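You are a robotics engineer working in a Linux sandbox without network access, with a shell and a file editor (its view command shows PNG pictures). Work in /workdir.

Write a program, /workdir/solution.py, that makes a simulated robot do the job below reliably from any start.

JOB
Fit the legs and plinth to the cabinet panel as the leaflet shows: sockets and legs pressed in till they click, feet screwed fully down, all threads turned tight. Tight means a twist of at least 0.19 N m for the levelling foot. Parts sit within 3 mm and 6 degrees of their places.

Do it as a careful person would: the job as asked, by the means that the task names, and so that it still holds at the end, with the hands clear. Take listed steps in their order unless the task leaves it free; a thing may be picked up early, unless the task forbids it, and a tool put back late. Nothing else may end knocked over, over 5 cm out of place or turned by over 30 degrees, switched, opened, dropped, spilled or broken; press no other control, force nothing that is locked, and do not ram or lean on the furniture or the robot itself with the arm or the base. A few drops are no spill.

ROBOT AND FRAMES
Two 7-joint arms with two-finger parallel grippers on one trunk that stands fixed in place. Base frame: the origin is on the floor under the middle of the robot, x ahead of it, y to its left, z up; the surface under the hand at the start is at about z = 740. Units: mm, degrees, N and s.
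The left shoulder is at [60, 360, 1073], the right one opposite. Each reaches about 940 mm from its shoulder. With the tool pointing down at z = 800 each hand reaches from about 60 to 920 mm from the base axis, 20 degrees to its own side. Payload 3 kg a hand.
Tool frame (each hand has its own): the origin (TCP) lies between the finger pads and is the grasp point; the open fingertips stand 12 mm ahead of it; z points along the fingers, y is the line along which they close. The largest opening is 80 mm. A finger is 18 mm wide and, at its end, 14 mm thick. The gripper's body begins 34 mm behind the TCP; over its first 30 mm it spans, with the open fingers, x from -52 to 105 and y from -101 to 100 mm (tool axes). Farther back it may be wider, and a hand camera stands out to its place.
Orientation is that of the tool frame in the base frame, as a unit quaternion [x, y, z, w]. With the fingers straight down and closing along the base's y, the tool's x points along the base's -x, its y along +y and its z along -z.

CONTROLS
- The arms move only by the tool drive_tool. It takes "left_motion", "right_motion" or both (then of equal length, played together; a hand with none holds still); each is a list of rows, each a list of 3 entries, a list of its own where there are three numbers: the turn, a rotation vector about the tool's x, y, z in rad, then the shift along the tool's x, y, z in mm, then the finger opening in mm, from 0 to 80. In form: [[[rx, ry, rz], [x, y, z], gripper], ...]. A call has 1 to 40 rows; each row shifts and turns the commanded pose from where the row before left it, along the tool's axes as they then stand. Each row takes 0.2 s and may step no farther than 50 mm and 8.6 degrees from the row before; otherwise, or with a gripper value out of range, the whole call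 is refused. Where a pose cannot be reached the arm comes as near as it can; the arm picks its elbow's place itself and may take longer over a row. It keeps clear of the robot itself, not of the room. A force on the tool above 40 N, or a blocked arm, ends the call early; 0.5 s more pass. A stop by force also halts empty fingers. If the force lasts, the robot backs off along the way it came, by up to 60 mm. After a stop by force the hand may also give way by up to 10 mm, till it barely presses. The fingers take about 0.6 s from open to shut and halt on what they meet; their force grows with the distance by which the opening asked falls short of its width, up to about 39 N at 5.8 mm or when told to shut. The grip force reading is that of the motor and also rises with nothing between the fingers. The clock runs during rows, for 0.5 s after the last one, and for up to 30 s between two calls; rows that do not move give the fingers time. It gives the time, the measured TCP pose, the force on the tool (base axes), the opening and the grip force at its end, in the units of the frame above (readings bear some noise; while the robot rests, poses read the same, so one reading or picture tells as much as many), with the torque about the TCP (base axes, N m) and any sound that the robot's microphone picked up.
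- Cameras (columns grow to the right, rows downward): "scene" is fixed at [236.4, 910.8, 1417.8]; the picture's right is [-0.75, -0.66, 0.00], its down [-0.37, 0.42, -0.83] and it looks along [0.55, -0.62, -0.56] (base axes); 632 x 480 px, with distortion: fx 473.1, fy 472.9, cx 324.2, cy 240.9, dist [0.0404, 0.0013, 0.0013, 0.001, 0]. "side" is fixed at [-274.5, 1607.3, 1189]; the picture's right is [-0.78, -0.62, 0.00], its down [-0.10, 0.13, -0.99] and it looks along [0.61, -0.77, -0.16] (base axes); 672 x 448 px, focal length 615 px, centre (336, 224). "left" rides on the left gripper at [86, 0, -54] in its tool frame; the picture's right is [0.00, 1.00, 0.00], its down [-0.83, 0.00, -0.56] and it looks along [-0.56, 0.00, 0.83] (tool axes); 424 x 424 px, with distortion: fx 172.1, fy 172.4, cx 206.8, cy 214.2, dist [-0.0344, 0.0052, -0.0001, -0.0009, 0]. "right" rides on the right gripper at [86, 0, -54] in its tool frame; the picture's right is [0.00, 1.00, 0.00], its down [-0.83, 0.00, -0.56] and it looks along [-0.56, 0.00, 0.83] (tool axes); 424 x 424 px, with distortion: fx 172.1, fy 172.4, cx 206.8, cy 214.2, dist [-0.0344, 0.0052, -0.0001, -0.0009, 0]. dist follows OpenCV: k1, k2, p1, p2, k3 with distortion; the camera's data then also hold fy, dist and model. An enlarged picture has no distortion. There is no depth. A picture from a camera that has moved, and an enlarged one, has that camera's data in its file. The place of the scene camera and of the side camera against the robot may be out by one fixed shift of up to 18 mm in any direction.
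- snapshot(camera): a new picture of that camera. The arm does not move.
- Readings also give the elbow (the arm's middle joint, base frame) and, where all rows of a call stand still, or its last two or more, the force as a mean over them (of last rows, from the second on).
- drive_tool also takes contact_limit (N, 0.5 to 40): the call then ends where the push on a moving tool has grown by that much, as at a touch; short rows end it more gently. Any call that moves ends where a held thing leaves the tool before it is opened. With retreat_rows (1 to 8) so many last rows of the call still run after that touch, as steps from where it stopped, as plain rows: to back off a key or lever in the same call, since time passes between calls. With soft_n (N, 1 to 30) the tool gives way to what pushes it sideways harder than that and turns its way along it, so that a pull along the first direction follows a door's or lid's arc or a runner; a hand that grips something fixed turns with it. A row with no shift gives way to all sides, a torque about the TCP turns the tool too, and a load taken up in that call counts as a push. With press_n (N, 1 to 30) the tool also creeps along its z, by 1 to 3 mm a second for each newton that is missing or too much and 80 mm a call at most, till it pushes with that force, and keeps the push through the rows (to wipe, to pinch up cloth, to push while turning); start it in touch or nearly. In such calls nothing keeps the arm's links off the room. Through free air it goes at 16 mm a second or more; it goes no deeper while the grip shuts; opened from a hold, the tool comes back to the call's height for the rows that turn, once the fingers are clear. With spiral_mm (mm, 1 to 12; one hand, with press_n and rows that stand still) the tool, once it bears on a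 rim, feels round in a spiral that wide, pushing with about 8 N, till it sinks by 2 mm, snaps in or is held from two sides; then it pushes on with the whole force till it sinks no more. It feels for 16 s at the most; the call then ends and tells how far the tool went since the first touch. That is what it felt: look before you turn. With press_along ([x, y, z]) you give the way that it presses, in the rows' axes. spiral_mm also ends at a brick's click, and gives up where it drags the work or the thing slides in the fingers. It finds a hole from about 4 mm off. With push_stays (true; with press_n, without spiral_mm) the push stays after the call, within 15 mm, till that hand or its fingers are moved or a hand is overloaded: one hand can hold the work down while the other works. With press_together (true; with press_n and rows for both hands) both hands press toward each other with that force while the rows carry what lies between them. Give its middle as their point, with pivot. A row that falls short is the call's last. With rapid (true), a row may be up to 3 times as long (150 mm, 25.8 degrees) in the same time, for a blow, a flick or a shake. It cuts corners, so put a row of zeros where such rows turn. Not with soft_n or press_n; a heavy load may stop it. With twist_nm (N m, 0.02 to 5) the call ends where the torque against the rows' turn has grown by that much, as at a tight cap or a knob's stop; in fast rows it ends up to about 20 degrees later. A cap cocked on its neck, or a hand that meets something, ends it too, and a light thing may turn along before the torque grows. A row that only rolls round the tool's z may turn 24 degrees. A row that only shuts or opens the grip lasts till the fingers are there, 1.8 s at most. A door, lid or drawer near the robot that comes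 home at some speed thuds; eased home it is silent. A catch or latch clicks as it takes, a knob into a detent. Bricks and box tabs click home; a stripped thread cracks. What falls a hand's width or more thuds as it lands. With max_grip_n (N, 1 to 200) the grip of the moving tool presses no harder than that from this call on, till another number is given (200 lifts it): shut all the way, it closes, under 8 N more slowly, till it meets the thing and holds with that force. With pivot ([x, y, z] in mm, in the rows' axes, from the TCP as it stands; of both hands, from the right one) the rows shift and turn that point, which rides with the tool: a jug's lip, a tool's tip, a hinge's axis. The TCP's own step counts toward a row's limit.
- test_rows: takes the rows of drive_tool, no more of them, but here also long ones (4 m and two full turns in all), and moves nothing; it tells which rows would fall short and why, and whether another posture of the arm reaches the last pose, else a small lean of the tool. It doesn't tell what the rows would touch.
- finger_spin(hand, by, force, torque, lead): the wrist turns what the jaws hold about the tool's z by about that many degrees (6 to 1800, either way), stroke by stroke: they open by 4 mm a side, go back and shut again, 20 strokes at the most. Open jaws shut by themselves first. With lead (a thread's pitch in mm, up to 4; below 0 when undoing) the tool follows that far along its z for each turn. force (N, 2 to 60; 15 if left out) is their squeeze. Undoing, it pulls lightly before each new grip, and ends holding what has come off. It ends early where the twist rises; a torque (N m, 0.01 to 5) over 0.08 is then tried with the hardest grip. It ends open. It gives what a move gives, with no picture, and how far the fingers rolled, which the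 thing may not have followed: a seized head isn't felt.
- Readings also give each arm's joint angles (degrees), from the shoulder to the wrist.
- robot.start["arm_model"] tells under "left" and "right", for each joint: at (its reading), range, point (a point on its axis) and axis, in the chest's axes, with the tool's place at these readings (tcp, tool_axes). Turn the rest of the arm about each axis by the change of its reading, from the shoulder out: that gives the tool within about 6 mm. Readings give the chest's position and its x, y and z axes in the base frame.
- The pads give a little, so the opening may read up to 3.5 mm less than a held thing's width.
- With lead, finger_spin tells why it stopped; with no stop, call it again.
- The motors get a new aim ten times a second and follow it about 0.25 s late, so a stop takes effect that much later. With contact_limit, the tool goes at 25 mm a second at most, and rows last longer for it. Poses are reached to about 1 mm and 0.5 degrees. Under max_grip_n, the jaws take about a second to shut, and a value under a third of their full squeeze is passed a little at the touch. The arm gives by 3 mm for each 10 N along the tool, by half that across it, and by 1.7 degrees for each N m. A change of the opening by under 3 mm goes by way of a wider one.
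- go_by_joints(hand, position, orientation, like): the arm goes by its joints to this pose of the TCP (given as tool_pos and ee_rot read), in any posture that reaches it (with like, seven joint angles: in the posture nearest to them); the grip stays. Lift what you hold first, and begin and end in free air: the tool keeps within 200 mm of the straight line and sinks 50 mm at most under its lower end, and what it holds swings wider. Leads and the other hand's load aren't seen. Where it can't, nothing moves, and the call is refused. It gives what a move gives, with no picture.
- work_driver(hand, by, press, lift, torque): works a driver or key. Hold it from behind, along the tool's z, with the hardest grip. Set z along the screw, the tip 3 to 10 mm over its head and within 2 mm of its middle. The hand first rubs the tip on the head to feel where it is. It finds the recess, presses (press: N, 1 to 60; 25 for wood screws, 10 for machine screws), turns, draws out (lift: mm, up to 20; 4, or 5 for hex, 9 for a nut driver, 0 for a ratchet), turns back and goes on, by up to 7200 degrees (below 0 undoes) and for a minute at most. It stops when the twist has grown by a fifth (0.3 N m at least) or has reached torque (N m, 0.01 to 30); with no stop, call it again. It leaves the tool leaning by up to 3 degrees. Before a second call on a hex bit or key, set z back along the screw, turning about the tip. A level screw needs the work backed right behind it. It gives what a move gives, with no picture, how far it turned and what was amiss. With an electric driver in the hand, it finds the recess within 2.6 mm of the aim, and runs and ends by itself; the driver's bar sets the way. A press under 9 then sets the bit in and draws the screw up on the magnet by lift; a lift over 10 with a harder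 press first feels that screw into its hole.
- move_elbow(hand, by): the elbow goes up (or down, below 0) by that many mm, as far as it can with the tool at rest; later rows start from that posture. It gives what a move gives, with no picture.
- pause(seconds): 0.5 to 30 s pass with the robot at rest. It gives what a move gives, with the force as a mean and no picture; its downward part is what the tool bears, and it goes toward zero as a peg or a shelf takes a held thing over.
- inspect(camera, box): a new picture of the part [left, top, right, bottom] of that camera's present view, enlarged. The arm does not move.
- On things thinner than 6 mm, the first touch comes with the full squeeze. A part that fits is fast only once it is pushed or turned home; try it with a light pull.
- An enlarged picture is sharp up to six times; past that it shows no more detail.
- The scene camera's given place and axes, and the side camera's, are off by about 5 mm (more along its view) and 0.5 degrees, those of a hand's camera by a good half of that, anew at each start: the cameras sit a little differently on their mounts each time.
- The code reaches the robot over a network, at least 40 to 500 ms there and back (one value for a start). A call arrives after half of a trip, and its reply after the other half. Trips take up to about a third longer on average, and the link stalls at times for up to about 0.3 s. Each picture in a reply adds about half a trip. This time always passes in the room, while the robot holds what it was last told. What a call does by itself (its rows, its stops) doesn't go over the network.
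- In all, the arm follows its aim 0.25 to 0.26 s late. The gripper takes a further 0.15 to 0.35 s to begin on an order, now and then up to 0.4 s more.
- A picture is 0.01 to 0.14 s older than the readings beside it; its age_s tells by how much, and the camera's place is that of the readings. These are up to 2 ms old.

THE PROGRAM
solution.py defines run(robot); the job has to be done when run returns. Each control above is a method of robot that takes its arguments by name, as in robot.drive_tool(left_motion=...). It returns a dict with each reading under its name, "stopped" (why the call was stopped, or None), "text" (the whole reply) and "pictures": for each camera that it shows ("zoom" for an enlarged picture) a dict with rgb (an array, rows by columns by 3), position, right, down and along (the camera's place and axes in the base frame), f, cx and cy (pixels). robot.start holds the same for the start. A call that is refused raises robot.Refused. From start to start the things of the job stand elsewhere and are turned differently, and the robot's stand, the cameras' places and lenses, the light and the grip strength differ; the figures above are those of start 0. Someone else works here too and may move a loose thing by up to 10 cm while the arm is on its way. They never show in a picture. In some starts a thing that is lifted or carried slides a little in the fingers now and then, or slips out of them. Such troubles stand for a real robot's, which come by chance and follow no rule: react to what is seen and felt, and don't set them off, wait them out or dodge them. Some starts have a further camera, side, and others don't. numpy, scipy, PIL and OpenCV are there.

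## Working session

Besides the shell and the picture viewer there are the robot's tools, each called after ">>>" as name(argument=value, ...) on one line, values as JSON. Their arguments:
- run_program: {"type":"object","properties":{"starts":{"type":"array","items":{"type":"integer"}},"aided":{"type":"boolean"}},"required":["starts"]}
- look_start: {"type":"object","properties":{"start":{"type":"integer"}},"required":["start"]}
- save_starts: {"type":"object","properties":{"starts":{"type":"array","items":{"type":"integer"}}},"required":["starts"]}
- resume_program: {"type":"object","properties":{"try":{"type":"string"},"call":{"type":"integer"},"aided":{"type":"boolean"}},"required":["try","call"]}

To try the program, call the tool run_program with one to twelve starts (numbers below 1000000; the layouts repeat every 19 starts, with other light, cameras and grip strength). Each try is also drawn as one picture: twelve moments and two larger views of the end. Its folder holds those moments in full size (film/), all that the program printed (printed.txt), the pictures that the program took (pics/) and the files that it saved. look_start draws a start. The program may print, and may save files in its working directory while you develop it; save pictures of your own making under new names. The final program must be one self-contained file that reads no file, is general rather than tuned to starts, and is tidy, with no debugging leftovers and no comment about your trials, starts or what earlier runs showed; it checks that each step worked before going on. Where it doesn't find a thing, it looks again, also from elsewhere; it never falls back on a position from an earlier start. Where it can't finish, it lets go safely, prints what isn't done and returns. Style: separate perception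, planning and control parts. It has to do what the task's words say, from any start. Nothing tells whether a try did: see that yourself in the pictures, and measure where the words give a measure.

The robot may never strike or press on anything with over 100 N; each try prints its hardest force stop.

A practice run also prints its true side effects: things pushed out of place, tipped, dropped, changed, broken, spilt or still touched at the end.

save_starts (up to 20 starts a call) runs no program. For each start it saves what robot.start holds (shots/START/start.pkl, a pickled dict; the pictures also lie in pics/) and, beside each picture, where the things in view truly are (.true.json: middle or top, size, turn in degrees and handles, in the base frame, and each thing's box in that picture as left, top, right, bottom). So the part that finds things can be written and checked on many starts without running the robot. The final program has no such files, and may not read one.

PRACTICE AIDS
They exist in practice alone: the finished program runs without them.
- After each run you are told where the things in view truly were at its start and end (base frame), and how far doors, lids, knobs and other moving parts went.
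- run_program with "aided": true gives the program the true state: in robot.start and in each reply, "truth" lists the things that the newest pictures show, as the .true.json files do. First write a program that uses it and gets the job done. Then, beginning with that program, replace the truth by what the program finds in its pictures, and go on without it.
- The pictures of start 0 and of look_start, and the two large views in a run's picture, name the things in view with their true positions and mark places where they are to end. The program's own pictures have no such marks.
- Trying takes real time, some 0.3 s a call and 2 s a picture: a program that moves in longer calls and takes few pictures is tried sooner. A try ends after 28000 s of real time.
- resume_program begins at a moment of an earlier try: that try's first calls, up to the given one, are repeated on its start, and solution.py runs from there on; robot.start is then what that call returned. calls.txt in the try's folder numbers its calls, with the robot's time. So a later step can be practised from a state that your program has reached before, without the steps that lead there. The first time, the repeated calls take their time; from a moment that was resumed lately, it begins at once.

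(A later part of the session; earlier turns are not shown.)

```bash
cd /workdir && wc -l dev/src/*.py dev/*.py && cat dev/src/a_base.py dev/src/b_perc.py
```

```text
  250 dev/src/a_base.py
  338 dev/src/b_perc.py
  326 dev/src/c_plan.py
  113 dev/src/d_ctrl.py
  325 dev/src/e_job.py
   16 dev/build.py
   34 dev/camlib.py
   17 dev/dims.py
   29 dev/e1.py
   82 dev/hooks.py
   15 dev/mont.py
   27 dev/off.py
   28 dev/plansim.py
   32 dev/t9.py
   85 dev/x0.py
 1717 total
"""Fit sockets, legs, clips, levelling feet and the plinth to the cabinet panel.

Lengths are in mm, angles in degrees, forces in N; places are in the robot's base frame.
"""
import itertools
from dataclasses import dataclass

import cv2
import numpy as np
from scipy import ndimage, optimize
from scipy.spatial.transform import Rotation

UP = np.array([0.0, 0.0, 1.0])


class Failure(Exception):
    """A step that could not be done."""


# ======================================================================================
# Geometry
# ======================================================================================

def wrap(angle, period=360.0):
    return (angle + period / 2) % period - period / 2


def heading(yaw):
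    return np.array([np.cos(np.radians(yaw)), np.sin(np.radians(yaw)), 0.0])


def bearing(vector):
    return float(np.degrees(np.arctan2(vector[1], vector[0])))


def turn(vector):
    """Rotation matrix of a rotation vector given in degrees."""
    return Rotation.from_rotvec(np.asarray(vector, float), degrees=True).as_matrix()


def apart(a, b):
    """Horizontal distance of two points."""
    return float(np.hypot(a[0] - b[0], a[1] - b[1]))


class Pose:
    """A rigid frame: origin p, axes in the columns of R."""

    def __init__(self, p=(0, 0, 0), R=None):
        self.p = np.array(p, float)
        self.R = np.eye(3) if R is None else np.array(R, float)

    @staticmethod
    def level(p, yaw=0.0):
        return Pose(p, turn(UP * yaw))

    def __mul__(self, other):
        return Pose(self(other.p), self.R @ other.R)

    def __call__(self, points):
        return np.asarray(points, float) @ self.R.T + self.p

    def inverse(self):
        return Pose(-self.R.T @ self.p, self.R.T)

    def shifted(self, shift):
        return Pose(self.p + shift, self.R)

    def raised(self, height):
        return self.shifted(UP * height)

    def turned(self, vector):
        return Pose(self.p, turn(vector) @ self.R)

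    def angle_to(self, other):
        return float(np.degrees(Rotation.from_matrix(self.R.T @ other.R).magnitude()))

    @property
    def yaw(self):
        return bearing(self.R[:, 0])

    @property
    def tilt(self):
        return float(np.degrees(np.arccos(np.clip(abs(self.R[2, 2]), 0, 1))))


class Box:
    def __init__(self, low, high):
        self.low, self.high = np.array(low, float), np.array(high, float)

    def shifted(self, shift):
        return Box(self.low + shift, self.high + shift)

    def distance(self, points):
        gap = np.maximum(self.low - points, points - self.high)
        return np.linalg.norm(np.maximum(gap, 0), axis=-1) + np.minimum(gap.max(-1), 0)

    def hides(self, points, eye):
        way = eye - points
        way = np.where(abs(way) < 1e-9, 1e-9, way)
        a, b = (self.low + 0.1 - points) / way, (self.high - 0.1 - points) / way
        return np.maximum(np.minimum(a, b).max(1), 0) < np.minimum(np.maximum(a, b).min(1), 1)

    def edges(self, eye):
        corners = list(itertools.product(*zip(self.low, self.high)))
        return [np.array([a, b]) for a, b in itertools.combinations(corners, 2)
                if np.count_nonzero(np.subtract(a, b)) == 1]

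    def surface(self, step):
        axes = [np.linspace(a, b, int(np.ceil((b - a) / step)) + 1) for a, b in zip(self.low, self.high)]
        points = np.stack(np.meshgrid(*axes), -1).reshape(-1, 3)
        return points[self.distance(points) > -1e-6]


class Cylinder:
    def __init__(self, radius, bottom, top, xy=(0, 0)):
        self.radius, self.bottom, self.top = radius, bottom, top
        self.centre = np.array([*xy, 0], float)

    def shifted(self, shift):
        return Cylinder(self.radius, self.bottom + shift[2], self.top + shift[2], (self.centre + shift)[:2])

    def distance(self, points):
        q = points - self.centre
        gap = np.stack([np.hypot(q[..., 0], q[..., 1]) - self.radius,
                        np.maximum(self.bottom - q[..., 2], q[..., 2] - self.top)], -1)
        return np.linalg.norm(np.maximum(gap, 0), axis=-1) + np.minimum(gap.max(-1), 0)

    def hides(self, points, eye):
        q, way = points - self.centre, eye - points
        a = (way[:, :2] ** 2).sum(1) + 1e-9
        b = (q[:, :2] * way[:, :2]).sum(1)
        root = b * b - a * ((q[:, :2] ** 2).sum(1) - (self.radius - 0.2) ** 2)
        half = np.sqrt(np.maximum(root, 0))
        rise = np.where(abs(way[:, 2]) < 1e-9, 1e-9, way[:, 2])
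        low, high = (self.bottom + 0.1 - q[:, 2]) / rise, (self.top - 0.1 - q[:, 2]) / rise
        enter = np.maximum(np.maximum((-b - half) / a, np.minimum(low, high)), 0)
        leave = np.minimum(np.minimum((-b + half) / a, np.maximum(low, high)), 1)
        return (root > 0) & (enter < leave)

    def edges(self, eye):
        lines = [circle(self.radius, z) + self.centre for z in (self.bottom, self.top)]
        way = eye - self.centre
        if np.hypot(way[0], way[1]) > self.radius * 1.3:
            spread = np.degrees(np.arccos(self.radius / np.hypot(way[0], way[1])))
            for side in (-1, 1):
                flank = self.centre + self.radius * heading(bearing(way) + side * spread)
                lines.append(np.array([flank + UP * self.bottom, flank + UP * self.top]))
        return lines

    def surface(self, step):
        heights = np.linspace(self.bottom, self.top, int(np.ceil((self.top - self.bottom) / step)) + 1)
        count = int(np.ceil(2 * np.pi * self.radius / step)) + 3
        return np.vstack([circle(self.radius, z, count) for z in heights]) + self.centre


def circle(radius, z, count=48):
    angles = np.linspace(0, 2 * np.pi, count + 1)
    return np.stack([radius * np.cos(angles), radius * np.sin(angles), np.full(count + 1, float(z))], 1)


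def rectangle(x, y, z):
    return np.array([[-x, -y, z], [x, -y, z], [x, y, z], [-x, y, z], [-x, -y, z]], float)


def block(x, y, bottom, top):
    return Box((-x, -y, bottom), (x, y, top))


class Shape:
    """A part as solids and further edge lines, with the origin in the middle of its top."""

    def __init__(self, name, solids, lines=(), period=0.0):
        self.name, self.solids, self.lines, self.period = name, solids, list(lines), period

    def distance(self, points):
        return np.min([solid.distance(points) for solid in self.solids], 0)

    def hides(self, points, eye):
        hidden = np.zeros(len(points), bool)
        for solid in self.solids:
            hidden |= solid.hides(points, eye)
        return hidden

    def surface(self, step):
        return np.vstack([solid.surface(step) for solid in self.solids])

    def outline(self, eye, step):
        """Points and directions along the edges that can be seen from eye."""
        points, tangents = [], []
        for line in self.lines + [edge for solid in self.solids for edge in solid.edges(eye)]:
            pieces = np.diff(line, axis=0)
            lengths = np.linalg.norm(pieces, axis=1)
            ends = np.cumsum(lengths)
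            count = max(1, int(ends[-1] / step))
            along = (np.arange(count) + 0.5) * ends[-1] / count
            piece = np.searchsorted(ends, along)
            direction = pieces[piece] / lengths[piece, None]
            points.append(line[piece + 1] - direction * (ends[piece] - along)[:, None])
            tangents.append(direction)
        points, tangents = np.vstack(points), np.vstack(tangents)
        seen = ~self.hides(points, eye)
        return points[seen], tangents[seen]


# ======================================================================================
# The kit
# ======================================================================================

TABLE = 740.0
PANEL_THICKNESS = 18.0
PEG_SPACING = 16.0
STATIONS = np.array([[-105.0, -80, 0], [105, -80, 0], [-105, 62, 0], [105, 62, 0]])
HOLES = np.array([station + [side * PEG_SPACING, 0, 0] for station in STATIONS for side in (-1, 1)])

PANEL = Shape("panel", [block(150, 120, -PANEL_THICKNESS, 0)], period=360)
HOLE = Shape("hole", [], [circle(5.0, 0)])
HOLE_PAIR = Shape("hole pair", [], [circle(5.0, 0) + [side * PEG_SPACING, 0, 0] for side in (-1, 1)], period=180)
SOCKET = Shape("socket", [block(17, 17, -25.6, 0), block(26.6, 26.6, -29, -25.9)],
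               [rectangle(12.8, 12.8, 0), rectangle(11.5, 11.5, -3)], period=90)
LEG = Shape("leg", [Cylinder(10.8, -30, -3), Cylinder(16, -103, -30.5)], [circle(8.3, 0)])
CLIP = Shape("clip", [Cylinder(20.3, -18, 0), Box((20, -1.8, -18), (34.6, 1.8, 0)),
                      Box((34.6, -9.5, -18), (36.5, 9.5, 0))], [circle(17.2, 0)], period=360)
FOOT = Shape("foot", [Cylinder(26.3, -10.5, 0), Cylinder(15.5, -44, -10.5)])
BRACKETS = [Box((x - 12.2, 6, -114), (x + 12.2, 12, -89)) for x in (-105, 105)]
PLINTH = Shape("plinth", [block(150, 6, -140, 0)] + BRACKETS, period=360)
PLINTH_OFFSET = 105.0


@dataclass(frozen=True)
class Spec:
    """How a part is handled. Heights are those of its top; depth is that of the grasp below the top."""
    length: float
    lying: float
    seated: float
    depth: float
    width: float
    opening: float
    hover: float


SPECS = {
    SOCKET: Spec(length=41, lying=48, seated=30, depth=1, width=33, opening=56, hover=70),
    LEG: Spec(length=123, lying=128, seated=133, depth=16, width=21, opening=44, hover=75),
    CLIP: Spec(length=18, lying=18, seated=48, depth=-4, width=40.5, opening=60, hover=50),
    FOOT: Spec(length=44, lying=44, seated=149, depth=6, width=53, opening=74, hover=50),
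    PLINTH: Spec(length=140, lying=146, seated=140, depth=16, width=11.5, opening=50, hover=30),
}


# ======================================================================================
# Perception
# ======================================================================================

def fingers(width):
    """What the fingers and the palm hide from the hand's camera, in the tool frame."""
    half = width / 2
    solids = [Box((-60, -110, -90), (36, 110, -32))]
    for side in (-1, 1):
        for reach, thick, back, front in ((11, 17, -14, 14), (15, 34, -36, -8)):
            inner, outer = sorted((side * (half - 1.5), side * (half + thick)))
            solids.append(Box((-reach, inner, back), (reach, outer, front)))
    return Shape("fingers", solids)


class View:
    """One picture of a hand's camera; mount corrects the camera's given place."""

    def __init__(self, picture, tool, width, mount=None):
        self.rgb = np.asarray(picture["rgb"], np.float32)
        u, _, v = np.linalg.svd(np.array([picture["right"], picture["down"], picture["along"]], float).T)
        self.given = Pose(picture["position"], u @ v)
        self.camera = self.given * (mount or Pose())
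        self.focal = np.array([picture["f"], picture.get("fy", picture["f"])], float)
        self.centre = np.array([picture["cx"], picture["cy"]], float)
        self.dist = np.array(picture.get("dist", np.zeros(5)), float)
        self.screens = [(fingers(width), tool)]
        self.light = self.rgb.mean(2)
        self.warmth = np.log((self.rgb[..., 0] + 10) / (self.rgb[..., 2] + 10))
        self._fields = {}

    def project(self, points, camera=None):
        q = (camera or self.camera).inverse()(points)
        depth = np.maximum(q[..., 2], 1e-3)
        x, y = np.clip(q[..., 0] / depth, -2.5, 2.5), np.clip(q[..., 1] / depth, -2.5, 2.5)
        k1, k2, p1, p2, k3 = self.dist
        r = x * x + y * y
        gain = 1 + r * (k1 + r * (k2 + r * k3))
        return np.stack([x * gain + 2 * p1 * x * y + p2 * (r + 2 * x * x),
                         y * gain + p1 * (r + 2 * y * y) + 2 * p2 * x * y], -1) * self.focal + self.centre

    def pixel_size(self, point):
        return max(self.camera.inverse()(point)[2], 20.0) / self.focal[0]

    def sees(self, points, margin=3):
        flat = points.reshape(-1, 3)
        pixels = self.project(flat)
        seen = ((pixels > margin) & (pixels < np.array(self.light.shape[::-1]) - 1 - margin)).all(1)
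        for shape, pose in self.screens:
            local = pose.inverse()
            seen[seen] = ~shape.hides(local(flat[seen]), local(self.camera.p))
        return seen.reshape(points.shape[:-1])

    def grain(self, blur):
        """Edge strength and direction of every pixel, as a vector of twice the edge's angle."""
        blur = round(max(blur, 0.7), 1)
        if blur not in self._fields:
            xx = yy = xy = 0.0
            for channel in (np.log(self.light + 20), self.warmth * 0.7):
                gy, gx = np.gradient(cv2.GaussianBlur(channel, (0, 0), blur) * blur)
                xx, yy, xy = xx + gx * gx, yy + gy * gy, xy + gx * gy
            size = np.sqrt(xx + yy) + 1e-6
            self._fields[blur] = np.dstack([xx - yy, 2 * xy]) / (size * (size + 0.04))[..., None]
        return self._fields[blur]


def sample(image, pixels):
    pixels = pixels.astype(np.float32)
    return cv2.remap(image, pixels[..., 0], pixels[..., 1], cv2.INTER_LINEAR)


def project_outline(shape, pose, view, step):
    """The part's visible edge points (its own frame), their pixels and the normals there."""
    points, tangents = shape.outline(pose.inverse()(view.camera.p), step)
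    seen = view.sees(pose(points))
    points, tangents = points[seen], tangents[seen]
    pixels = view.project(pose(points))
    along = view.project(pose(points + tangents)) - pixels
    length = np.linalg.norm(along, axis=1)
    keep = length > 0.15 / view.pixel_size(pose.p)
    return points[keep], pixels[keep], along[keep, ::-1] * [-1, 1] / length[keep, None]


def search(shape, pose, views, shifts, yaws, step):
    """The pose, among those shifted and turned so, whose outline lies best on the pictures' edges."""
    best, best_score = pose, -np.inf
    for yaw in yaws:
        turned = pose.turned(UP * yaw)
        total, count = np.zeros(len(shifts)), 1
        for view in views:
            points, _, normals = project_outline(shape, turned, view, max(2.0, 2 * step))
            if len(points):
                pixels = view.project(turned(points)[None] + shifts[:, None])
                grain = sample(view.grain(0.55 * step / view.pixel_size(pose.p)), pixels)
                total += (grain[..., 0] @ (normals[:, 0] ** 2 - normals[:, 1] ** 2)
                          + grain[..., 1] @ (2 * normals[:, 0] * normals[:, 1]))
                count += len(points)
        if total.max() / count > best_score:
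            best, best_score = turned.shifted(shifts[total.argmax()]), total.max() / count
    return best, best_score


def nearest_edges(view, pixels, normals, reach):
    """Offset (pixels, along the normal) and weight of the clearest edge near each pixel."""
    steps = np.arange(-np.ceil(reach) - 2, np.ceil(reach) + 2.01, 0.5)
    image = cv2.GaussianBlur(view.rgb, (0, 0), 0.8)
    line = pixels[:, None] + steps[None, :, None] * normals[:, None]
    profile = sum(sample(image, line + side * normals[:, None, ::-1] * [-1, 1]) for side in (-1, 0, 1)) / 3
    slope = np.linalg.norm(profile[:, 2:] - profile[:, :-2], axis=2)
    slope /= np.linalg.norm(profile, axis=2).mean(1, keepdims=True) + 40
    left, middle, right, steps = slope[:, :-2], slope[:, 1:-1], slope[:, 2:], steps[2:-2]
    peak = (middle >= left) & (middle > right) & (abs(steps) <= reach)
    choice = (peak * np.sqrt(middle) * np.exp(-(steps / reach) ** 2)).argmax(1)
    rows = np.arange(len(pixels))
    a, b, c = left[rows, choice], middle[rows, choice], right[rows, choice]
    offset = steps[choice] + 0.25 * (a - c) / np.minimum(a - 2 * b + c, -1e-9) * peak[rows, choice]
    return offset, peak[rows, choice] * b * b / (b * b + 0.03 ** 2)


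def refine(shape, pose, views, freedom, reaches=(1.5, 1.0, 0.6, 0.6)):
    """Pull the outline onto the edges. freedom: expected errors of x, y, z and of the turns about them."""
    freedom = np.array(freedom, float)
    start, change, quality = pose, np.zeros(6), 0.0
    for reach in reaches:
        rows, offsets, weights, scales = [], [], [], []
        for view in views:
            size = view.pixel_size(pose.p)
            points, pixels, normals = project_outline(shape, pose, view, max(1.0, 2 * size))
            if len(points) == 0:
                continue
            offset, weight = nearest_edges(view, pixels, normals, max(reach / size, 1.5))
            moves = [pose.shifted(axis * 0.1) for axis in np.eye(3)] + [pose.turned(axis * 0.1) for axis in np.eye(3)]
            rows.append(np.stack([((view.project(m(points)) - pixels) * normals).sum(1) * 10 for m in moves], 1))
            offsets.append(offset)
            weights.append(weight)
            scales.append(np.full(len(points), max(0.5 * reach / size, 0.8)))
        if not rows:
            return pose, 0.0
        rows, offsets, weights, scales = np.vstack(rows) * freedom, *map(np.concatenate, (offsets, weights, scales))
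        step = np.zeros(6)
        for _ in range(5):
            agreement = weights / (1 + ((offsets - rows @ step) / scales) ** 2) ** 2
            weighted = rows * (agreement / scales ** 2 * 0.3)[:, None]
            step = np.linalg.solve(weighted.T @ rows + np.eye(6), weighted.T @ offsets - change)
        change += step
        pose = start.shifted((change * freedom)[:3]).turned((change * freedom)[3:])
        quality = float(agreement.mean())
    return pose, quality


def grid(reach, step, heights=(0.0,)):
    axis = np.arange(-np.ceil(reach / step), np.ceil(reach / step) + 1) * step
    return np.stack(np.meshgrid(axis, axis, np.array(heights, float)), -1).reshape(-1, 3)


def locate(shape, guess, views, reach=6.0, spin=0.0):
    """Pose and quality (0 to 1) of a level part within reach mm and spin degrees of the guess."""
    step = max(1.0, reach / 10)
    yaw_step = min(4.0 * step, 10.0)
    yaws = np.arange(-np.ceil(spin / yaw_step), np.ceil(spin / yaw_step) + 1) * yaw_step
    pose, _ = search(shape, guess, views, grid(reach, step), yaws, step)
    pose, _ = search(shape, pose, views, grid(1.5 * step, 0.5), (-4, -2, 0, 2, 4) if spin else (0,), 0.7)
    return refine(shape, pose, views, (3, 3, 0, 0, 0, 5 if spin else 0))


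def locate_held(shape, guess, view):
    """Pose and quality of a part in the fingers, which may have slid or swung a little."""
    pose, _ = search(shape, guess, [view], grid(2, 0.5), (0,), 0.7)
    return refine(shape, pose, [view], (1.5, 1.5, 0.6, 1, 1, 2 if shape.period else 0))


class Plan:
    """A level grid over the table, onto which pictures are laid."""

    def __init__(self, low, high, step):
        self.step = step
        self.xy = np.stack(np.meshgrid(np.arange(low[0], high[0], step), np.arange(low[1], high[1], step),
                                       indexing="ij"), -1)

    def lay(self, view, image, z):
        points = np.dstack([self.xy, np.full(self.xy.shape[:2], z)])
        return sample(image, view.project(points)), view.sees(points)

    def ring(self, image, inner, outer):
        axis = np.arange(-np.ceil(outer / self.step), np.ceil(outer / self.step) + 1) * self.step
        radius = np.hypot(*np.meshgrid(axis, axis))
        kernel = ((radius >= inner) & (radius <= outer)).astype(np.float32)
        return cv2.filter2D(image.astype(np.float32), -1, kernel / kernel.sum())

    def peaks(self, score, floor, spacing, most):
        score, found = score.copy(), []
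        while len(found) < most and score.max() > floor:
            xy = self.xy.reshape(-1, 2)[score.argmax()]
            found.append(xy)
            score[np.linalg.norm(self.xy - xy, axis=2) < spacing] = floor
        return found


def find_panel(views, low, high, top):
    """The panel by its pattern of holes; the yellow tape tells its front from its back."""
    plan = Plan(low, high, 1.5)
    total, count = 0.0, 0.5
    for view in views:
        light, seen = plan.lay(view, np.log(view.light + 10), top)
        around = cv2.morphologyEx(light, cv2.MORPH_OPEN, np.ones((3, 3)))
        rim = np.min([np.roll(around, np.round(heading(a)[:2] * 6.5).astype(int), (0, 1))
                      for a in range(0, 360, 45)], 0)
        total, count = total + np.clip(rim - plan.ring(light, 0, 3), 0, 1) * seen, count + seen
    spots = np.array(plan.peaks(total / count, 0.15, 12, 30)).reshape(-1, 2)
    best, best_score = None, 4.0
    for (a, b), (i, j) in itertools.product(itertools.permutations(spots, 2), ((0, 3), (4, 7), (0, 4), (3, 7))):
        if abs(apart(a, b) - apart(HOLES[i], HOLES[j])) < 7:
            pose = Pose.level((*(a + b) / 2, top), bearing(b - a) - bearing(HOLES[j] - HOLES[i]))
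            pose = pose * Pose(-(HOLES[i] + HOLES[j]) / 2)
            gaps = np.linalg.norm(pose(HOLES)[:, None, :2] - spots, axis=2).min(1)
            score = np.exp(-(gaps / 6) ** 2).sum()
            if score > best_score:
                best, best_score = pose, score
    if best is None:
        return None
    flipped = best * Pose.level((0, STATIONS[0, 1] + STATIONS[2, 1], 0), 180)
    return max((best, flipped), key=lambda pose: tape_contrast(pose, views))


def tape_contrast(panel, views):
    strips = np.array([[(u, v, 0) for u in np.linspace(-140, 140, 29)] for v in (112.0, 92.0)])
    contrasts = [0.0]
    for view in views:
        colour = sample(view.rgb, view.project(panel(strips)))
        yellow = np.log(colour + 10) @ [-1, 2, -1]
        contrasts += list((yellow[0] - yellow[1])[view.sees(panel(strips)).all(0)])
    return float(np.median(contrasts))


def sight_holes(panel, views, reach):
    """(view, hole, pixel) for every hole that shows clearly."""
    sightings = []
    for view, station in itertools.product(views, STATIONS):
        if not view.sees(panel(station + rectangle(PEG_SPACING + 7, 7, 0))).all():
            continue
        pair, _ = locate(HOLE_PAIR, panel * Pose(station), [view], reach)
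        for offset in np.array([[-PEG_SPACING, 0, 0], [PEG_SPACING, 0, 0]]):
            hole, quality = refine(HOLE, pair * Pose(offset), [view], (3, 3, 0, 0, 0, 0))
            if quality > 0.6:
                sightings.append((view, station + offset, view.project(hole.p)))
    return sightings


def calibrate(panel, sightings, panel_doubt):
    """How the camera really sits on the hand, the panel's pose, and the error left (mm)."""
    def unpack(x):
        return Pose(x[:3], turn(x[3:6])), panel.shifted(x[6:9]).turned(UP * x[9])

    def misses(x):
        mount, pose = unpack(x)
        return np.array([(view.project(pose(hole), view.given * mount) - pixel) * view.pixel_size(pose(hole))
                         for view, hole, pixel in sightings])

    spread = np.r_[4, 4, 4, 0.5, 0.5, 0.5, np.array([1, 1, 0.15, 0.5]) * panel_doubt]
    x = optimize.least_squares(lambda x: np.r_[misses(x).ravel() / 0.2, x / spread], np.zeros(10), loss="soft_l1").x
    return (*unpack(x), float(np.median(np.linalg.norm(misses(x), axis=1))))

SIGNATURES = {
    SOCKET: (-25, (0, 24), [(39, 46)]),
    LEG: (0, (0, 8), [(15, 22)]),
    CLIP: (0, (16.5, 21), [(0, 12), (25, 30)]),
    FOOT: (0, (0, 22), [(30, 36)]),
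}


def grey_spots(shape, top, views, low, high):
    """Places where the pictures agree on a grey patch of the part's size against the warm wood."""
    level, patch, surrounds = SIGNATURES[shape]
    plan = Plan(np.subtract(low, 50), np.add(high, 50), 2.0)
    total, count = 0.0, 0.5
    for view in views:
        warmth, seen = plan.lay(view, view.warmth, top + level)
        contrast = np.min([plan.ring(warmth, *ring) for ring in surrounds], 0) - plan.ring(warmth, *patch)
        seen = plan.ring(seen, *surrounds[-1]) > 0.97
        total, count = total + np.tanh(contrast / 0.25) * seen, count + seen
    inside = ((plan.xy >= low) & (plan.xy <= high)).all(2)
    return plan.peaks(total / count * inside, 0.1, 25, 12)


def find_parts(tops, views, low, high):
    """(shape, pose) of the parts between low and high, the clearest first; tops gives each shape's height."""
    candidates = []
    for shape, top in tops.items():
        for xy in grey_spots(shape, top, views, low, high):
            pose = Pose((*xy, top))
            near = sorted((view for view in views if view.sees(pose(circle(25, 0, 8))).all()),
                          key=lambda view: apart(view.camera.p, xy))[:3]
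            if shape.period:
                pose, _ = search(shape, pose, near, grid(4, 2), np.arange(0, shape.period, 8.0), 2.0)
            scores = []
            for view in near:
                single, _ = search(shape, pose, [view], grid(7, 1), (0,), 1.0)
                scores.append(search(shape, single, [view], grid(1, 0.5), (-4, 0, 4) if shape.period else (0,), 1.0))
            if scores:
                fit = Pose(np.mean([found.p for found, _ in scores], 0), pose.R)
                candidates.append((shape, fit, sum(score for _, score in scores) / (len(scores) + 0.3)))
    parts = []
    for shape, pose, quality in sorted(candidates, key=lambda candidate: -candidate[2]):
        if quality > 0.26 and all(apart(pose.p, other.p) > 35 for _, other in parts):
            parts.append((shape, pose))
    return parts


def find_plinth(views, low, high, top):
    """The upright plinth by its green face; its y axis points to the side that bears the brackets."""
    face = [(x, 6, z) for x in (-140, -60, 0, 60, 140) for z in (-8, -50, -132)]
    around = ([(x, 6, z) for x in (-162, 162) for z in (-10, -70, -130)]
              + [(x, y, z) for x in (-130, 0, 130) for y, z in ((-4, 0), (19, -146))])
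    signs = np.r_[np.ones(len(face)), -np.ones(len(around))]
    plan = Plan(low, high, 8.0)
    places = np.dstack([plan.xy, np.full(plan.xy.shape[:2], top)]).reshape(-1, 1, 3)
    greens = [cv2.GaussianBlur(np.clip(np.log((v.rgb[..., 1] + 10) / (v.rgb[..., 0] + 10)) / 0.08 + 0.3, 0, 1), (0, 0), 2)
              for v in views]
    best, best_score = None, 0.4 * len(face)
    for yaw in range(-180, 180, 6):
        pose = Pose.level((0, 0, 0), yaw)
        score = np.zeros(len(places))
        for view, green in zip(views, greens):
            facing = (view.camera.p - places[:, 0]) @ pose.R[:, 1] > 30
            if facing.any():
                score[facing] += sample(green, view.project(places[facing] + pose(face + around))) @ signs
        if score.max() > best_score:
            best, best_score = pose.shifted(places[score.argmax(), 0]), score.max()
    if best is None:
        return None
    pose, _ = locate(PLINTH, best, views, 12, 8)
    spots = np.array([[(x, 9, z) for x in (-112, -98, 98, 112)] for z in (-98, -65)], float)
    shades = [sample(view.light, view.project(pose(spots))) for view in views
              if pose.inverse()(view.camera.p)[1] > 80]
    darker = [bracket / board for shade in shades for bracket, board in shade.T if bracket * board > 0]
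    return pose.turned(UP * 180) if darker and np.median(darker) > 0.85 else pose
```

```bash
cd /workdir && cat dev/src/c_plan.py dev/src/d_ctrl.py
```

```text
# ======================================================================================
# Planning
# ======================================================================================

FINGERS_DOWN = np.diag([-1.0, 1.0, -1.0])
WORK_X, WORK_Y = 690.0, 200.0
CAMERA_PLACE = np.array([86.0, 0.0, -54.0])
HAND = np.vstack([solid.surface(12) for solid in (
    Box((-52, -101, -110), (45, 101, -34)), Box((45, -28, -90), (106, 28, -34)),
    Cylinder(88, -175, -110), Cylinder(60, -260, -175))])


def tool_pose(position, yaw, lean=(0, 0, 0)):
    """Fingers down and the camera behind the heading yaw, then leant by a level rotation vector."""
    return Pose(position, turn(lean) @ turn(UP * yaw) @ FINGERS_DOWN)


def attitude(tool):
    """The yaw and the lean that tool_pose takes to give this pose."""
    axis = np.cross(-UP, tool.R[:, 2])
    size = np.linalg.norm(axis)
    lean = axis / max(size, 1e-9) * np.degrees(np.arctan2(size, -tool.R[2, 2]))
    return bearing(-(turn(-lean) @ tool.R)[:, 0]), lean


def leaning(yaw, angle):
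    """The lean that points the fingertips toward the heading yaw."""
    return heading(yaw - 90) * angle


def viewpoint(reach, target, yaw, height, lean=0.0):
    """A tool pose whose camera, height above the target, has it well clear of the fingers."""
    tool = tool_pose((0, 0, 0), yaw, leaning(yaw, lean))
    camera = target + UP * height - heading(yaw) * height * np.tan(np.radians(20 + lean))
    return reach.pulled_in(tool.shifted(camera - tool(CAMERA_PLACE)))


class Reach:
    """What one arm can reach: its wrist stays within an arm's length and within its range of roll."""

    LENGTH, WRIST_BACK, WRIST_ASIDE = 716.0, 207.0, 88.0

    def __init__(self, start, side):
        model = start["arm_model"][side]
        self.shoulder = np.array(start["chest position"]) + np.array(model["point"][0]) @ np.array(start["chest axes"])
        low, high = model["range"][6]
        self.roll_middle = (low + high) / 2 * (1 if side == "left" else -1)
        self.roll_range = (high - low) / 2

    def wrist(self, tool):
        along = tool.R[:, 2]
        point = tool.p - along * self.WRIST_BACK
        inward = self.shoulder - point
        inward -= along * (inward @ along)
        return point + inward / np.linalg.norm(inward) * self.WRIST_ASIDE

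    def slack(self, tool):
        return self.LENGTH - np.linalg.norm(self.wrist(tool) - self.shoulder)

    def roll(self, tool):
        """The wrist's roll, from the middle of its range."""
        return wrap(attitude(tool)[0] - bearing(tool.p - self.shoulder) - self.roll_middle)

    def allows(self, tool, slack=0.0):
        return self.slack(tool) >= slack and abs(self.roll(tool)) < self.roll_range - 20

    def pulled_in(self, tool):
        """The nearest pose at the same height that is within the arm's length."""
        inward = heading(bearing(self.shoulder - tool.p))
        for _ in range(20):
            if self.slack(tool) >= 0:
                break
            tool = tool.shifted(inward * (0.5 - self.slack(tool)))
        return tool

    def between(self, start, end, step, angle_step):
        """Poses from start (left out) to end, with the wrist rolling the way that its range allows."""
        (yaw0, lean0), (yaw1, lean1) = attitude(start), attitude(end)
        expected = self.roll(end) - self.roll(start) + wrap(bearing(end.p - self.shoulder) - bearing(start.p - self.shoulder))
        change = wrap(yaw1 - yaw0)
        if abs(change) > 25:
            change += 360 * round((expected - change) / 360)
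        angle = np.hypot(change, np.linalg.norm(lean1 - lean0)) * 1.05
        count = int(max(1, np.ceil(np.linalg.norm(end.p - start.p) / step), np.ceil(angle / angle_step)))
        return [tool_pose(start.p + (end.p - start.p) * t, yaw0 + change * t, lean0 + (lean1 - lean0) * t)
                for t in np.arange(1, count + 1) / count]


@dataclass(eq=False)
class Thing:
    shape: Shape
    pose: Pose

    def distance(self, points):
        return self.shape.distance(self.pose.inverse()(points))


class Bench:
    """What is known of the table: the panel, the parts on it, the loose parts and the racks."""

    def __init__(self):
        self.panel = None
        self.fitted = {}
        self.loose = []
        self.racks = []

    @property
    def table(self):
        return self.panel.p[2] - PANEL_THICKNESS if self.panel else TABLE

    def seat(self, shape, station):
        """Where a part belongs; a clip's head and the plinth's brackets face each other."""
        height = UP * SPECS[shape].seated
        if shape is PLINTH:
            return self.panel * Pose.level(height + [0, PLINTH_OFFSET, 0], 180)
        return self.panel * Pose.level(STATIONS[station] + height, 90 if shape is CLIP else 0)

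    def assembly(self):
        return [Thing(PANEL, self.panel)] + [Thing(shape, self.panel * place) for (shape, _), place in self.fitted.items()]

    def assembly_shape(self):
        """The panel with its parts and its empty holes as one shape."""
        solids, lines = list(PANEL.solids), []
        for (shape, _), place in self.fitted.items():
            if shape in (SOCKET, LEG, FOOT):
                solids += [solid.shifted(place.p) for solid in shape.solids]
        for station, centre in enumerate(STATIONS):
            if (SOCKET, station) not in self.fitted:
                lines += [line + centre for line in HOLE_PAIR.lines]
        return Shape("panel", solids, lines, 360)

    def mark_fitted(self, shape, station):
        self.fitted[shape, station] = self.panel.inverse() * self.seat(shape, station)

    def obstacles(self, *without):
        things = self.loose + self.racks + (self.assembly() if self.panel else [])
        return [thing for thing in things if thing not in without]


def row_of(things, shape):
    """A level frame along the row in which the parts of this shape stand, and the row's half length."""
    points = np.array([thing.pose.p for thing in things if thing.shape is shape])
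    ends = max(itertools.combinations(points, 2), key=lambda pair: apart(*pair))
    return Pose.level((ends[0] + ends[1]) / 2, wrap(bearing(ends[1] - ends[0]), 180)), apart(*ends) / 2


def racks_under(things, table):
    """The racks of the sockets and the legs, and the plinth's stand."""
    rows = [row_of(things, SOCKET), row_of(things, LEG)]
    rows += [(thing.pose, 35) for thing in things if thing.shape is PLINTH]
    return [Thing(Shape("rack", [block(half + 42, 32, -26, 0)]), Pose((*pose.p[:2], table + 26), pose.R))
            for pose, half in rows]


def align_with_racks(bench):
    """A socket's pegs lie across its rack, between the rails; a leg's square peg follows its rack."""
    for thing in bench.loose:
        if thing.shape is SOCKET:
            across = bench.racks[0].pose.yaw + 90
            thing.pose = Pose.level(thing.pose.p, across + wrap(thing.pose.yaw - across, 90))
        elif thing.shape is LEG:
            thing.pose = Pose.level(thing.pose.p, bench.racks[1].pose.yaw)


def hand_points(reach, tool, opening, load=None):
    """Points on the fingers, the hand, the wrist, the forearm and the load."""
    half = opening / 2
    finger = np.vstack([Box((-9, half, -12), (9, half + 14, 12)).surface(6),
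                        Box((-12, half, -34), (12, half + 26, -14)).surface(8)])
    points = [tool(HAND), tool(finger), tool(finger * [1, -1, 1])]
    wrist = reach.wrist(tool)
    along = (reach.shoulder - wrist) / np.linalg.norm(reach.shoulder - wrist)
    aside = np.cross(along, UP)
    points += [wrist + along * s + aside * a - UP * b
               for s in range(-30, 240, 15) for a, b in ((0, 65), (50, 45), (-50, 45), (68, 0), (-68, 0))]
    if load:
        points.append((tool * load.pose)(load.shape.surface(10)))
    return np.vstack(points)


def clearance(points, things, cap=60.0):
    nearest = cap
    for thing in things:
        close = points[points[:, 2] < thing.pose.p[2] + nearest]
        if len(close):
            nearest = min(nearest, thing.distance(close).min())
    return nearest


def plan_route(reach, start, goal, opening, load, things):
    """Waypoints up, across and down, at the lowest height that clears everything."""
    for height in np.arange(max(start.p[2], goal.p[2]), 1120, 15.0):
        over = [reach.pulled_in(pose.raised(height - pose.p[2])) for pose in (start, goal)]
        if all(clearance(hand_points(reach, pose, opening, load), things, 23) >= 22
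               for pose in over[:1] + reach.between(*over, 20, 12)):
            return over + [goal]
    return [reach.pulled_in(pose.raised(1120 - pose.p[2])) for pose in (start, goal)] + [goal]


def grasp_options(reach, thing, final):
    """Tool poses that grasp the thing, the least leant first; a final grasp is one that can also fit it."""
    shape, pose = thing.shape, thing.pose
    point = pose(-UP * SPECS[shape].depth)
    outward = bearing(point - reach.shoulder)
    if shape is FOOT:
        yaws = [outward + offset for offset in range(0, 360, 15)]
    elif shape is CLIP:
        yaws = [pose.yaw + side + offset for offset in (0, -20, 20, -40, 40) for side in ((0,) if final else (0, 180))]
    else:
        yaws = [pose.yaw + offset for offset in range(0, 360, 90 if shape is LEG else 180)]
    yield [tool_pose(point, yaw) for yaw in yaws]
    if shape in (SOCKET, LEG):
        for angle in (1.5, 3, 4.5):
            yield [tool_pose(point, yaw, leaning(outward, angle)) for yaw in yaws]
    if not final:
        for angle, short in [(angle, 0) for angle in range(5, 45, 6)] + [(42, 4), (48, 4), (48, 8)]:
            tools = [tool_pose(point, yaw, leaning(yaw, sign * angle)) for yaw in yaws for sign in (-1, 1)]
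            yield [tool.shifted(-tool.R[:, 2] * short) for tool in tools]


def between_pads(shape, place):
    """Where the closing pads bring a part that lay at place in the tool frame."""
    place = Pose(place.p, turn([np.degrees(np.arctan2(-place.R[1, 2], -place.R[2, 2])), 0, 0]) @ place.R)
    if shape in (SOCKET, PLINTH):
        place = place.turned(-UP * wrap(place.yaw, 90))
    return place.shifted([0, -place.p[1], 0])


def approach_of(grasp, thing):
    """Where the hand waits and looks before it closes in."""
    return grasp.shifted(-grasp.R[:, 2] * (SPECS[thing.shape].depth + 48))


def plan_grasp(reach, thing, things, table, final=True):
    """The grasp with room for the hand that leans least, or None."""
    opening = SPECS[thing.shape].opening
    for options in grasp_options(reach, thing, final):
        rated = []
        for grasp in options:
            if reach.allows(grasp) and reach.allows(approach_of(grasp, thing), -2):
                points = np.vstack([hand_points(reach, pose, opening) for pose in (grasp, approach_of(grasp, thing))])
                room = clearance(points, things, 20)
                if room > 7 and points[:, 2].min() > table + 5:
                    skew = abs(wrap(attitude(grasp)[0] - thing.pose.yaw, 180)) if thing.shape is CLIP else 0
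                    rated.append((room - abs(reach.roll(grasp) + reach.roll_middle) / 30 - skew / 5, grasp))
        if rated:
            return max(rated, key=lambda entry: entry[0])[1]
    return None


def tool_for(reach, seat, load, like=None):
    """The tool pose that puts the load on its seat, turned as its symmetry and the wrist allow best."""
    steps = {SOCKET: 180, LEG: 90, FOOT: 15}.get(load.shape, 360)
    options = [seat * Pose.level((0, 0, 0), yaw) * load.pose.inverse() for yaw in range(0, 360, steps)]
    options = [tool for tool in options if reach.allows(tool, -1)]
    return min(options, key=lambda tool: tool.angle_to(like or tool_pose(tool.p, 0)), default=None)


def plan_spot(carrier, carrier_pose, fetcher, load, bench, reserved):
    """The tool pose at which the carrier puts its load down so that the fetcher can take it upright."""
    things = bench.obstacles() + reserved
    top = bench.table + SPECS[load.shape].length
    rack_y = max(rack.pose.p[1] for rack in bench.racks)
    near_x = WORK_X - 100
    spots = np.array([(x, y, top) for x in np.arange(near_x, near_x + 200, 15) for y in np.arange(-200, rack_y + 280, 15)])
    room = np.min([thing.distance(spots - UP * (top - bench.table - 5)) for thing in things], 0)
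    cost = -np.minimum(room, 115) + abs(spots[:, 0] - near_x - 50) / 5 + abs(spots[:, 1] - carrier_pose.p[1]) / 50
    for spot in spots[np.argsort(cost)][:int((room > 50).sum())]:
        if not fetcher.allows(tool_pose(spot, 0), 12):
            continue
        for yaw in (0, 30, -30, 60, -60, 90, -90, 180):
            placed = Pose.level(spot, (carrier_pose * load.pose).yaw + yaw)
            tool = placed * load.pose.inverse()
            if (carrier.allows(tool, 5) and carrier.allows(tool.raised(60))
                    and clearance(hand_points(carrier, tool, 80), things, 15) > 12
                    and plan_grasp(fetcher, Thing(load.shape, placed), things, bench.table)):
                return tool
    return None


def panel_path(start, end, pivot_x):
    """Panel poses: slide to the place where it is turned, turn, slide on."""
    spot = np.array([pivot_x, end.p[1], start.p[2]])
    change = wrap(end.yaw - start.yaw)
    stops = [(start.p, 0.0), (spot, 0.0), (spot, change), (end.p, change)]
    poses = []
    for (p0, yaw0), (p1, yaw1) in zip(stops, stops[1:]):
        count = int(max(np.ceil(apart(p0, p1) / 8), np.ceil(abs(yaw1 - yaw0) / 3)))
        poses += [Pose.level(p0 + (p1 - p0) * t, start.yaw + yaw0 + (yaw1 - yaw0) * t)
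                  for t in np.arange(1, count + 1) / max(count, 1)]
    return poses


def work_pose(bench):
    """Where the left hand reaches all four legs upright and the right hand the plinth's edge."""
    rack_edge = min(rack.pose.p[1] - 32 for rack in bench.racks if rack.pose.p[1] > bench.panel.p[1])
    return Pose.level((WORK_X, min(WORK_Y, rack_edge - np.hypot(150, 120) - 10), bench.panel.p[2]), 180)


@dataclass
class Drag:
    station: int
    handle: Pose
    pivot_x: float
    path: list
    blockers: list


def plan_drag(reach, bench, stations, height):
    """How to pull the panel to its work pose by a part on it, with the fewest loose parts in the way."""
    goal, rim, best = work_pose(bench), PANEL.surface(9), None
    for pivot_x in np.linspace(goal.p[0], bench.panel.p[0] + 30, 7):
        path = panel_path(bench.panel, goal, pivot_x)
        swept = np.vstack([pose(rim[rim[:, 2] == -9]) for pose in path])
        gaps = [thing.distance(swept).min() for thing in bench.loose]
        blockers = [thing for thing, gap in zip(bench.loose, gaps) if gap < 9]
        for station, yaw in itertools.product(stations, (0, 180)):
            handle = tool_pose(STATIONS[station] + UP * height, yaw)
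            if all(reach.allows(pose * handle, 8) for pose in path):
                roll = max(abs(reach.roll(pose * handle)) for pose in path)
                cost = 100 * len(blockers) - min([gap for gap in gaps if gap >= 9] + [25]) + roll / 20
                if best is None or cost < best[0]:
                    best = cost, Drag(station, handle, pivot_x, path, blockers)


# ======================================================================================
# Control
# ======================================================================================

class Blocked(Failure):
    """The arm met something, or fell short, where it should have moved freely."""


class Slipped(Failure):
    """The load has left the fingers."""


class Arm:
    """One arm. Rows are steps from the commanded pose, so that pose (aim) is tracked here."""

    def __init__(self, robot, side):
        self.robot, self.side = robot, side
        self.reach = Reach(robot.start, side)
        self.mount = Pose()
        self.load = None
        self.heard = ""
        self.read(robot.start)
        self.aim, self.opening = self.pose, 80.0
        self.lens = self.look()
        self.lens_place = self.pose.inverse() * self.lens.given

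    def read(self, reply):
        value = lambda name: reply[f"{self.side}_{name}"]
        self.pose = Pose(value("tool_pos"), Rotation.from_quat(value("ee_rot")).as_matrix())
        self.force = np.array(reply.get(f"{self.side}_mean force", value("force")), float)
        self.width = value("width")
        self.heard += " ".join(line for line in reply["text"].split("\n") if line.startswith("heard"))
        return reply["stopped"]

    def look(self, points=None):
        """A picture of the hand's camera; with points, one enlarged to show them."""
        if points is None:
            picture = self.robot.snapshot(camera=self.side)["pictures"][self.side]
        else:
            pixels = self.lens.project(points, self.pose * self.lens_place * self.mount)
            size = self.lens.light.shape[0]
            span = np.clip(np.ptp(pixels, axis=0).max() + 12, 72, size)
            corner = np.clip((pixels.min(0) + pixels.max(0) - span) / 2, 0, size - span)
            box = [int(round(edge)) for edge in (*corner, *(corner + span))]
            picture = self.robot.inspect(camera=self.side, box=box)["pictures"]["zoom"]
        return View(picture, self.pose, self.width, self.mount)

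    def drive(self, poses, **limits):
        """Play one row for each pose; gives the reason of a stop, or None."""
        for first in range(0, len(poses), 40):
            rows, last = [], self.aim
            for pose in poses[first:first + 40]:
                step = last.inverse() * pose
                rows.append([Rotation.from_matrix(step.R).as_rotvec().tolist(), step.p.tolist(), float(self.opening)])
                last = pose
            stopped = self.read(self.robot.drive_tool(**{f"{self.side}_motion": rows}, **limits))
            self.aim = last
            if stopped and self.load and self.width < SPECS[self.load.shape].width - 5:
                self.aim = self.pose
                raise Slipped(f"the {self.load.shape.name} slipped out of the fingers")
            if stopped:
                return stopped
        return None

    def move(self, *waypoints, step=40.0, rest=1):
        """Go through the waypoints in free air."""
        poses, last = [], self.aim
        for waypoint in waypoints:
            if np.linalg.norm(waypoint.p - last.p) > 0.01 or waypoint.angle_to(last) > 0.01:
                poses += self.reach.between(last, waypoint, step, 8.0) + [waypoint] * rest
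            last = waypoint
        stopped = self.drive(poses or [last])
        if stopped or np.linalg.norm(self.pose.p - last.p) > 8 or self.pose.angle_to(last) > 3:
            self.aim = self.pose
            raise Blocked(f"the {self.side} arm did not get through")

    def settle(self, goal, gain):
        """A short move that also draws the tracked aim toward the measured pose."""
        self.move(goal, step=10)
        off = Rotation.from_matrix(self.pose.R @ self.aim.R.T).as_rotvec(degrees=True)
        self.aim = self.aim.shifted((self.pose.p - self.aim.p) * gain).turned(off * gain)

    def close_in(self, goal, heights):
        for height, gain in zip(heights, (0.5, 0.5, 0.35, 0.25)):
            self.settle(goal.raised(height), gain)

    def feel(self, goal, limit, step=1.5):
        """Go straight toward goal till something pushes back by limit; gives the way that is left."""
        start = self.aim
        way = goal.p - start.p
        if self.drive(self.reach.between(start, goal, step, 2.0), contact_limit=limit):
            self.aim = Pose(start.p + way * ((self.pose.p - start.p) @ way) / (way @ way), goal.R)
        return float((goal.p - self.pose.p) @ way / np.linalg.norm(way))

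    def grip(self, opening):
        self.opening = opening
        self.drive([self.aim] * 2)

    def press_till_click(self, depth):
        """Push down step by step, yielding sideways, till the part clicks."""
        floor = self.pose.p[2] - depth
        while "snap" not in self.heard and self.force[2] < 33 and self.aim.p[2] > floor:
            self.drive([self.aim.shifted(self.force * [0.12, 0.12, 0] - UP * 1.4)] * 3)
        return "snap" in self.heard

    def screw(self, angle, torque, lead):
        """Turn what the fingers hold; gives whether the twist rose to torque."""
        reply = self.robot.finger_spin(hand=self.side, by=angle, force=20, torque=torque, lead=lead)
        self.read(reply)
        self.aim, self.opening, self.load = self.pose, min(80.0, self.width), None
        return "rose to the torque" in reply["text"]
```

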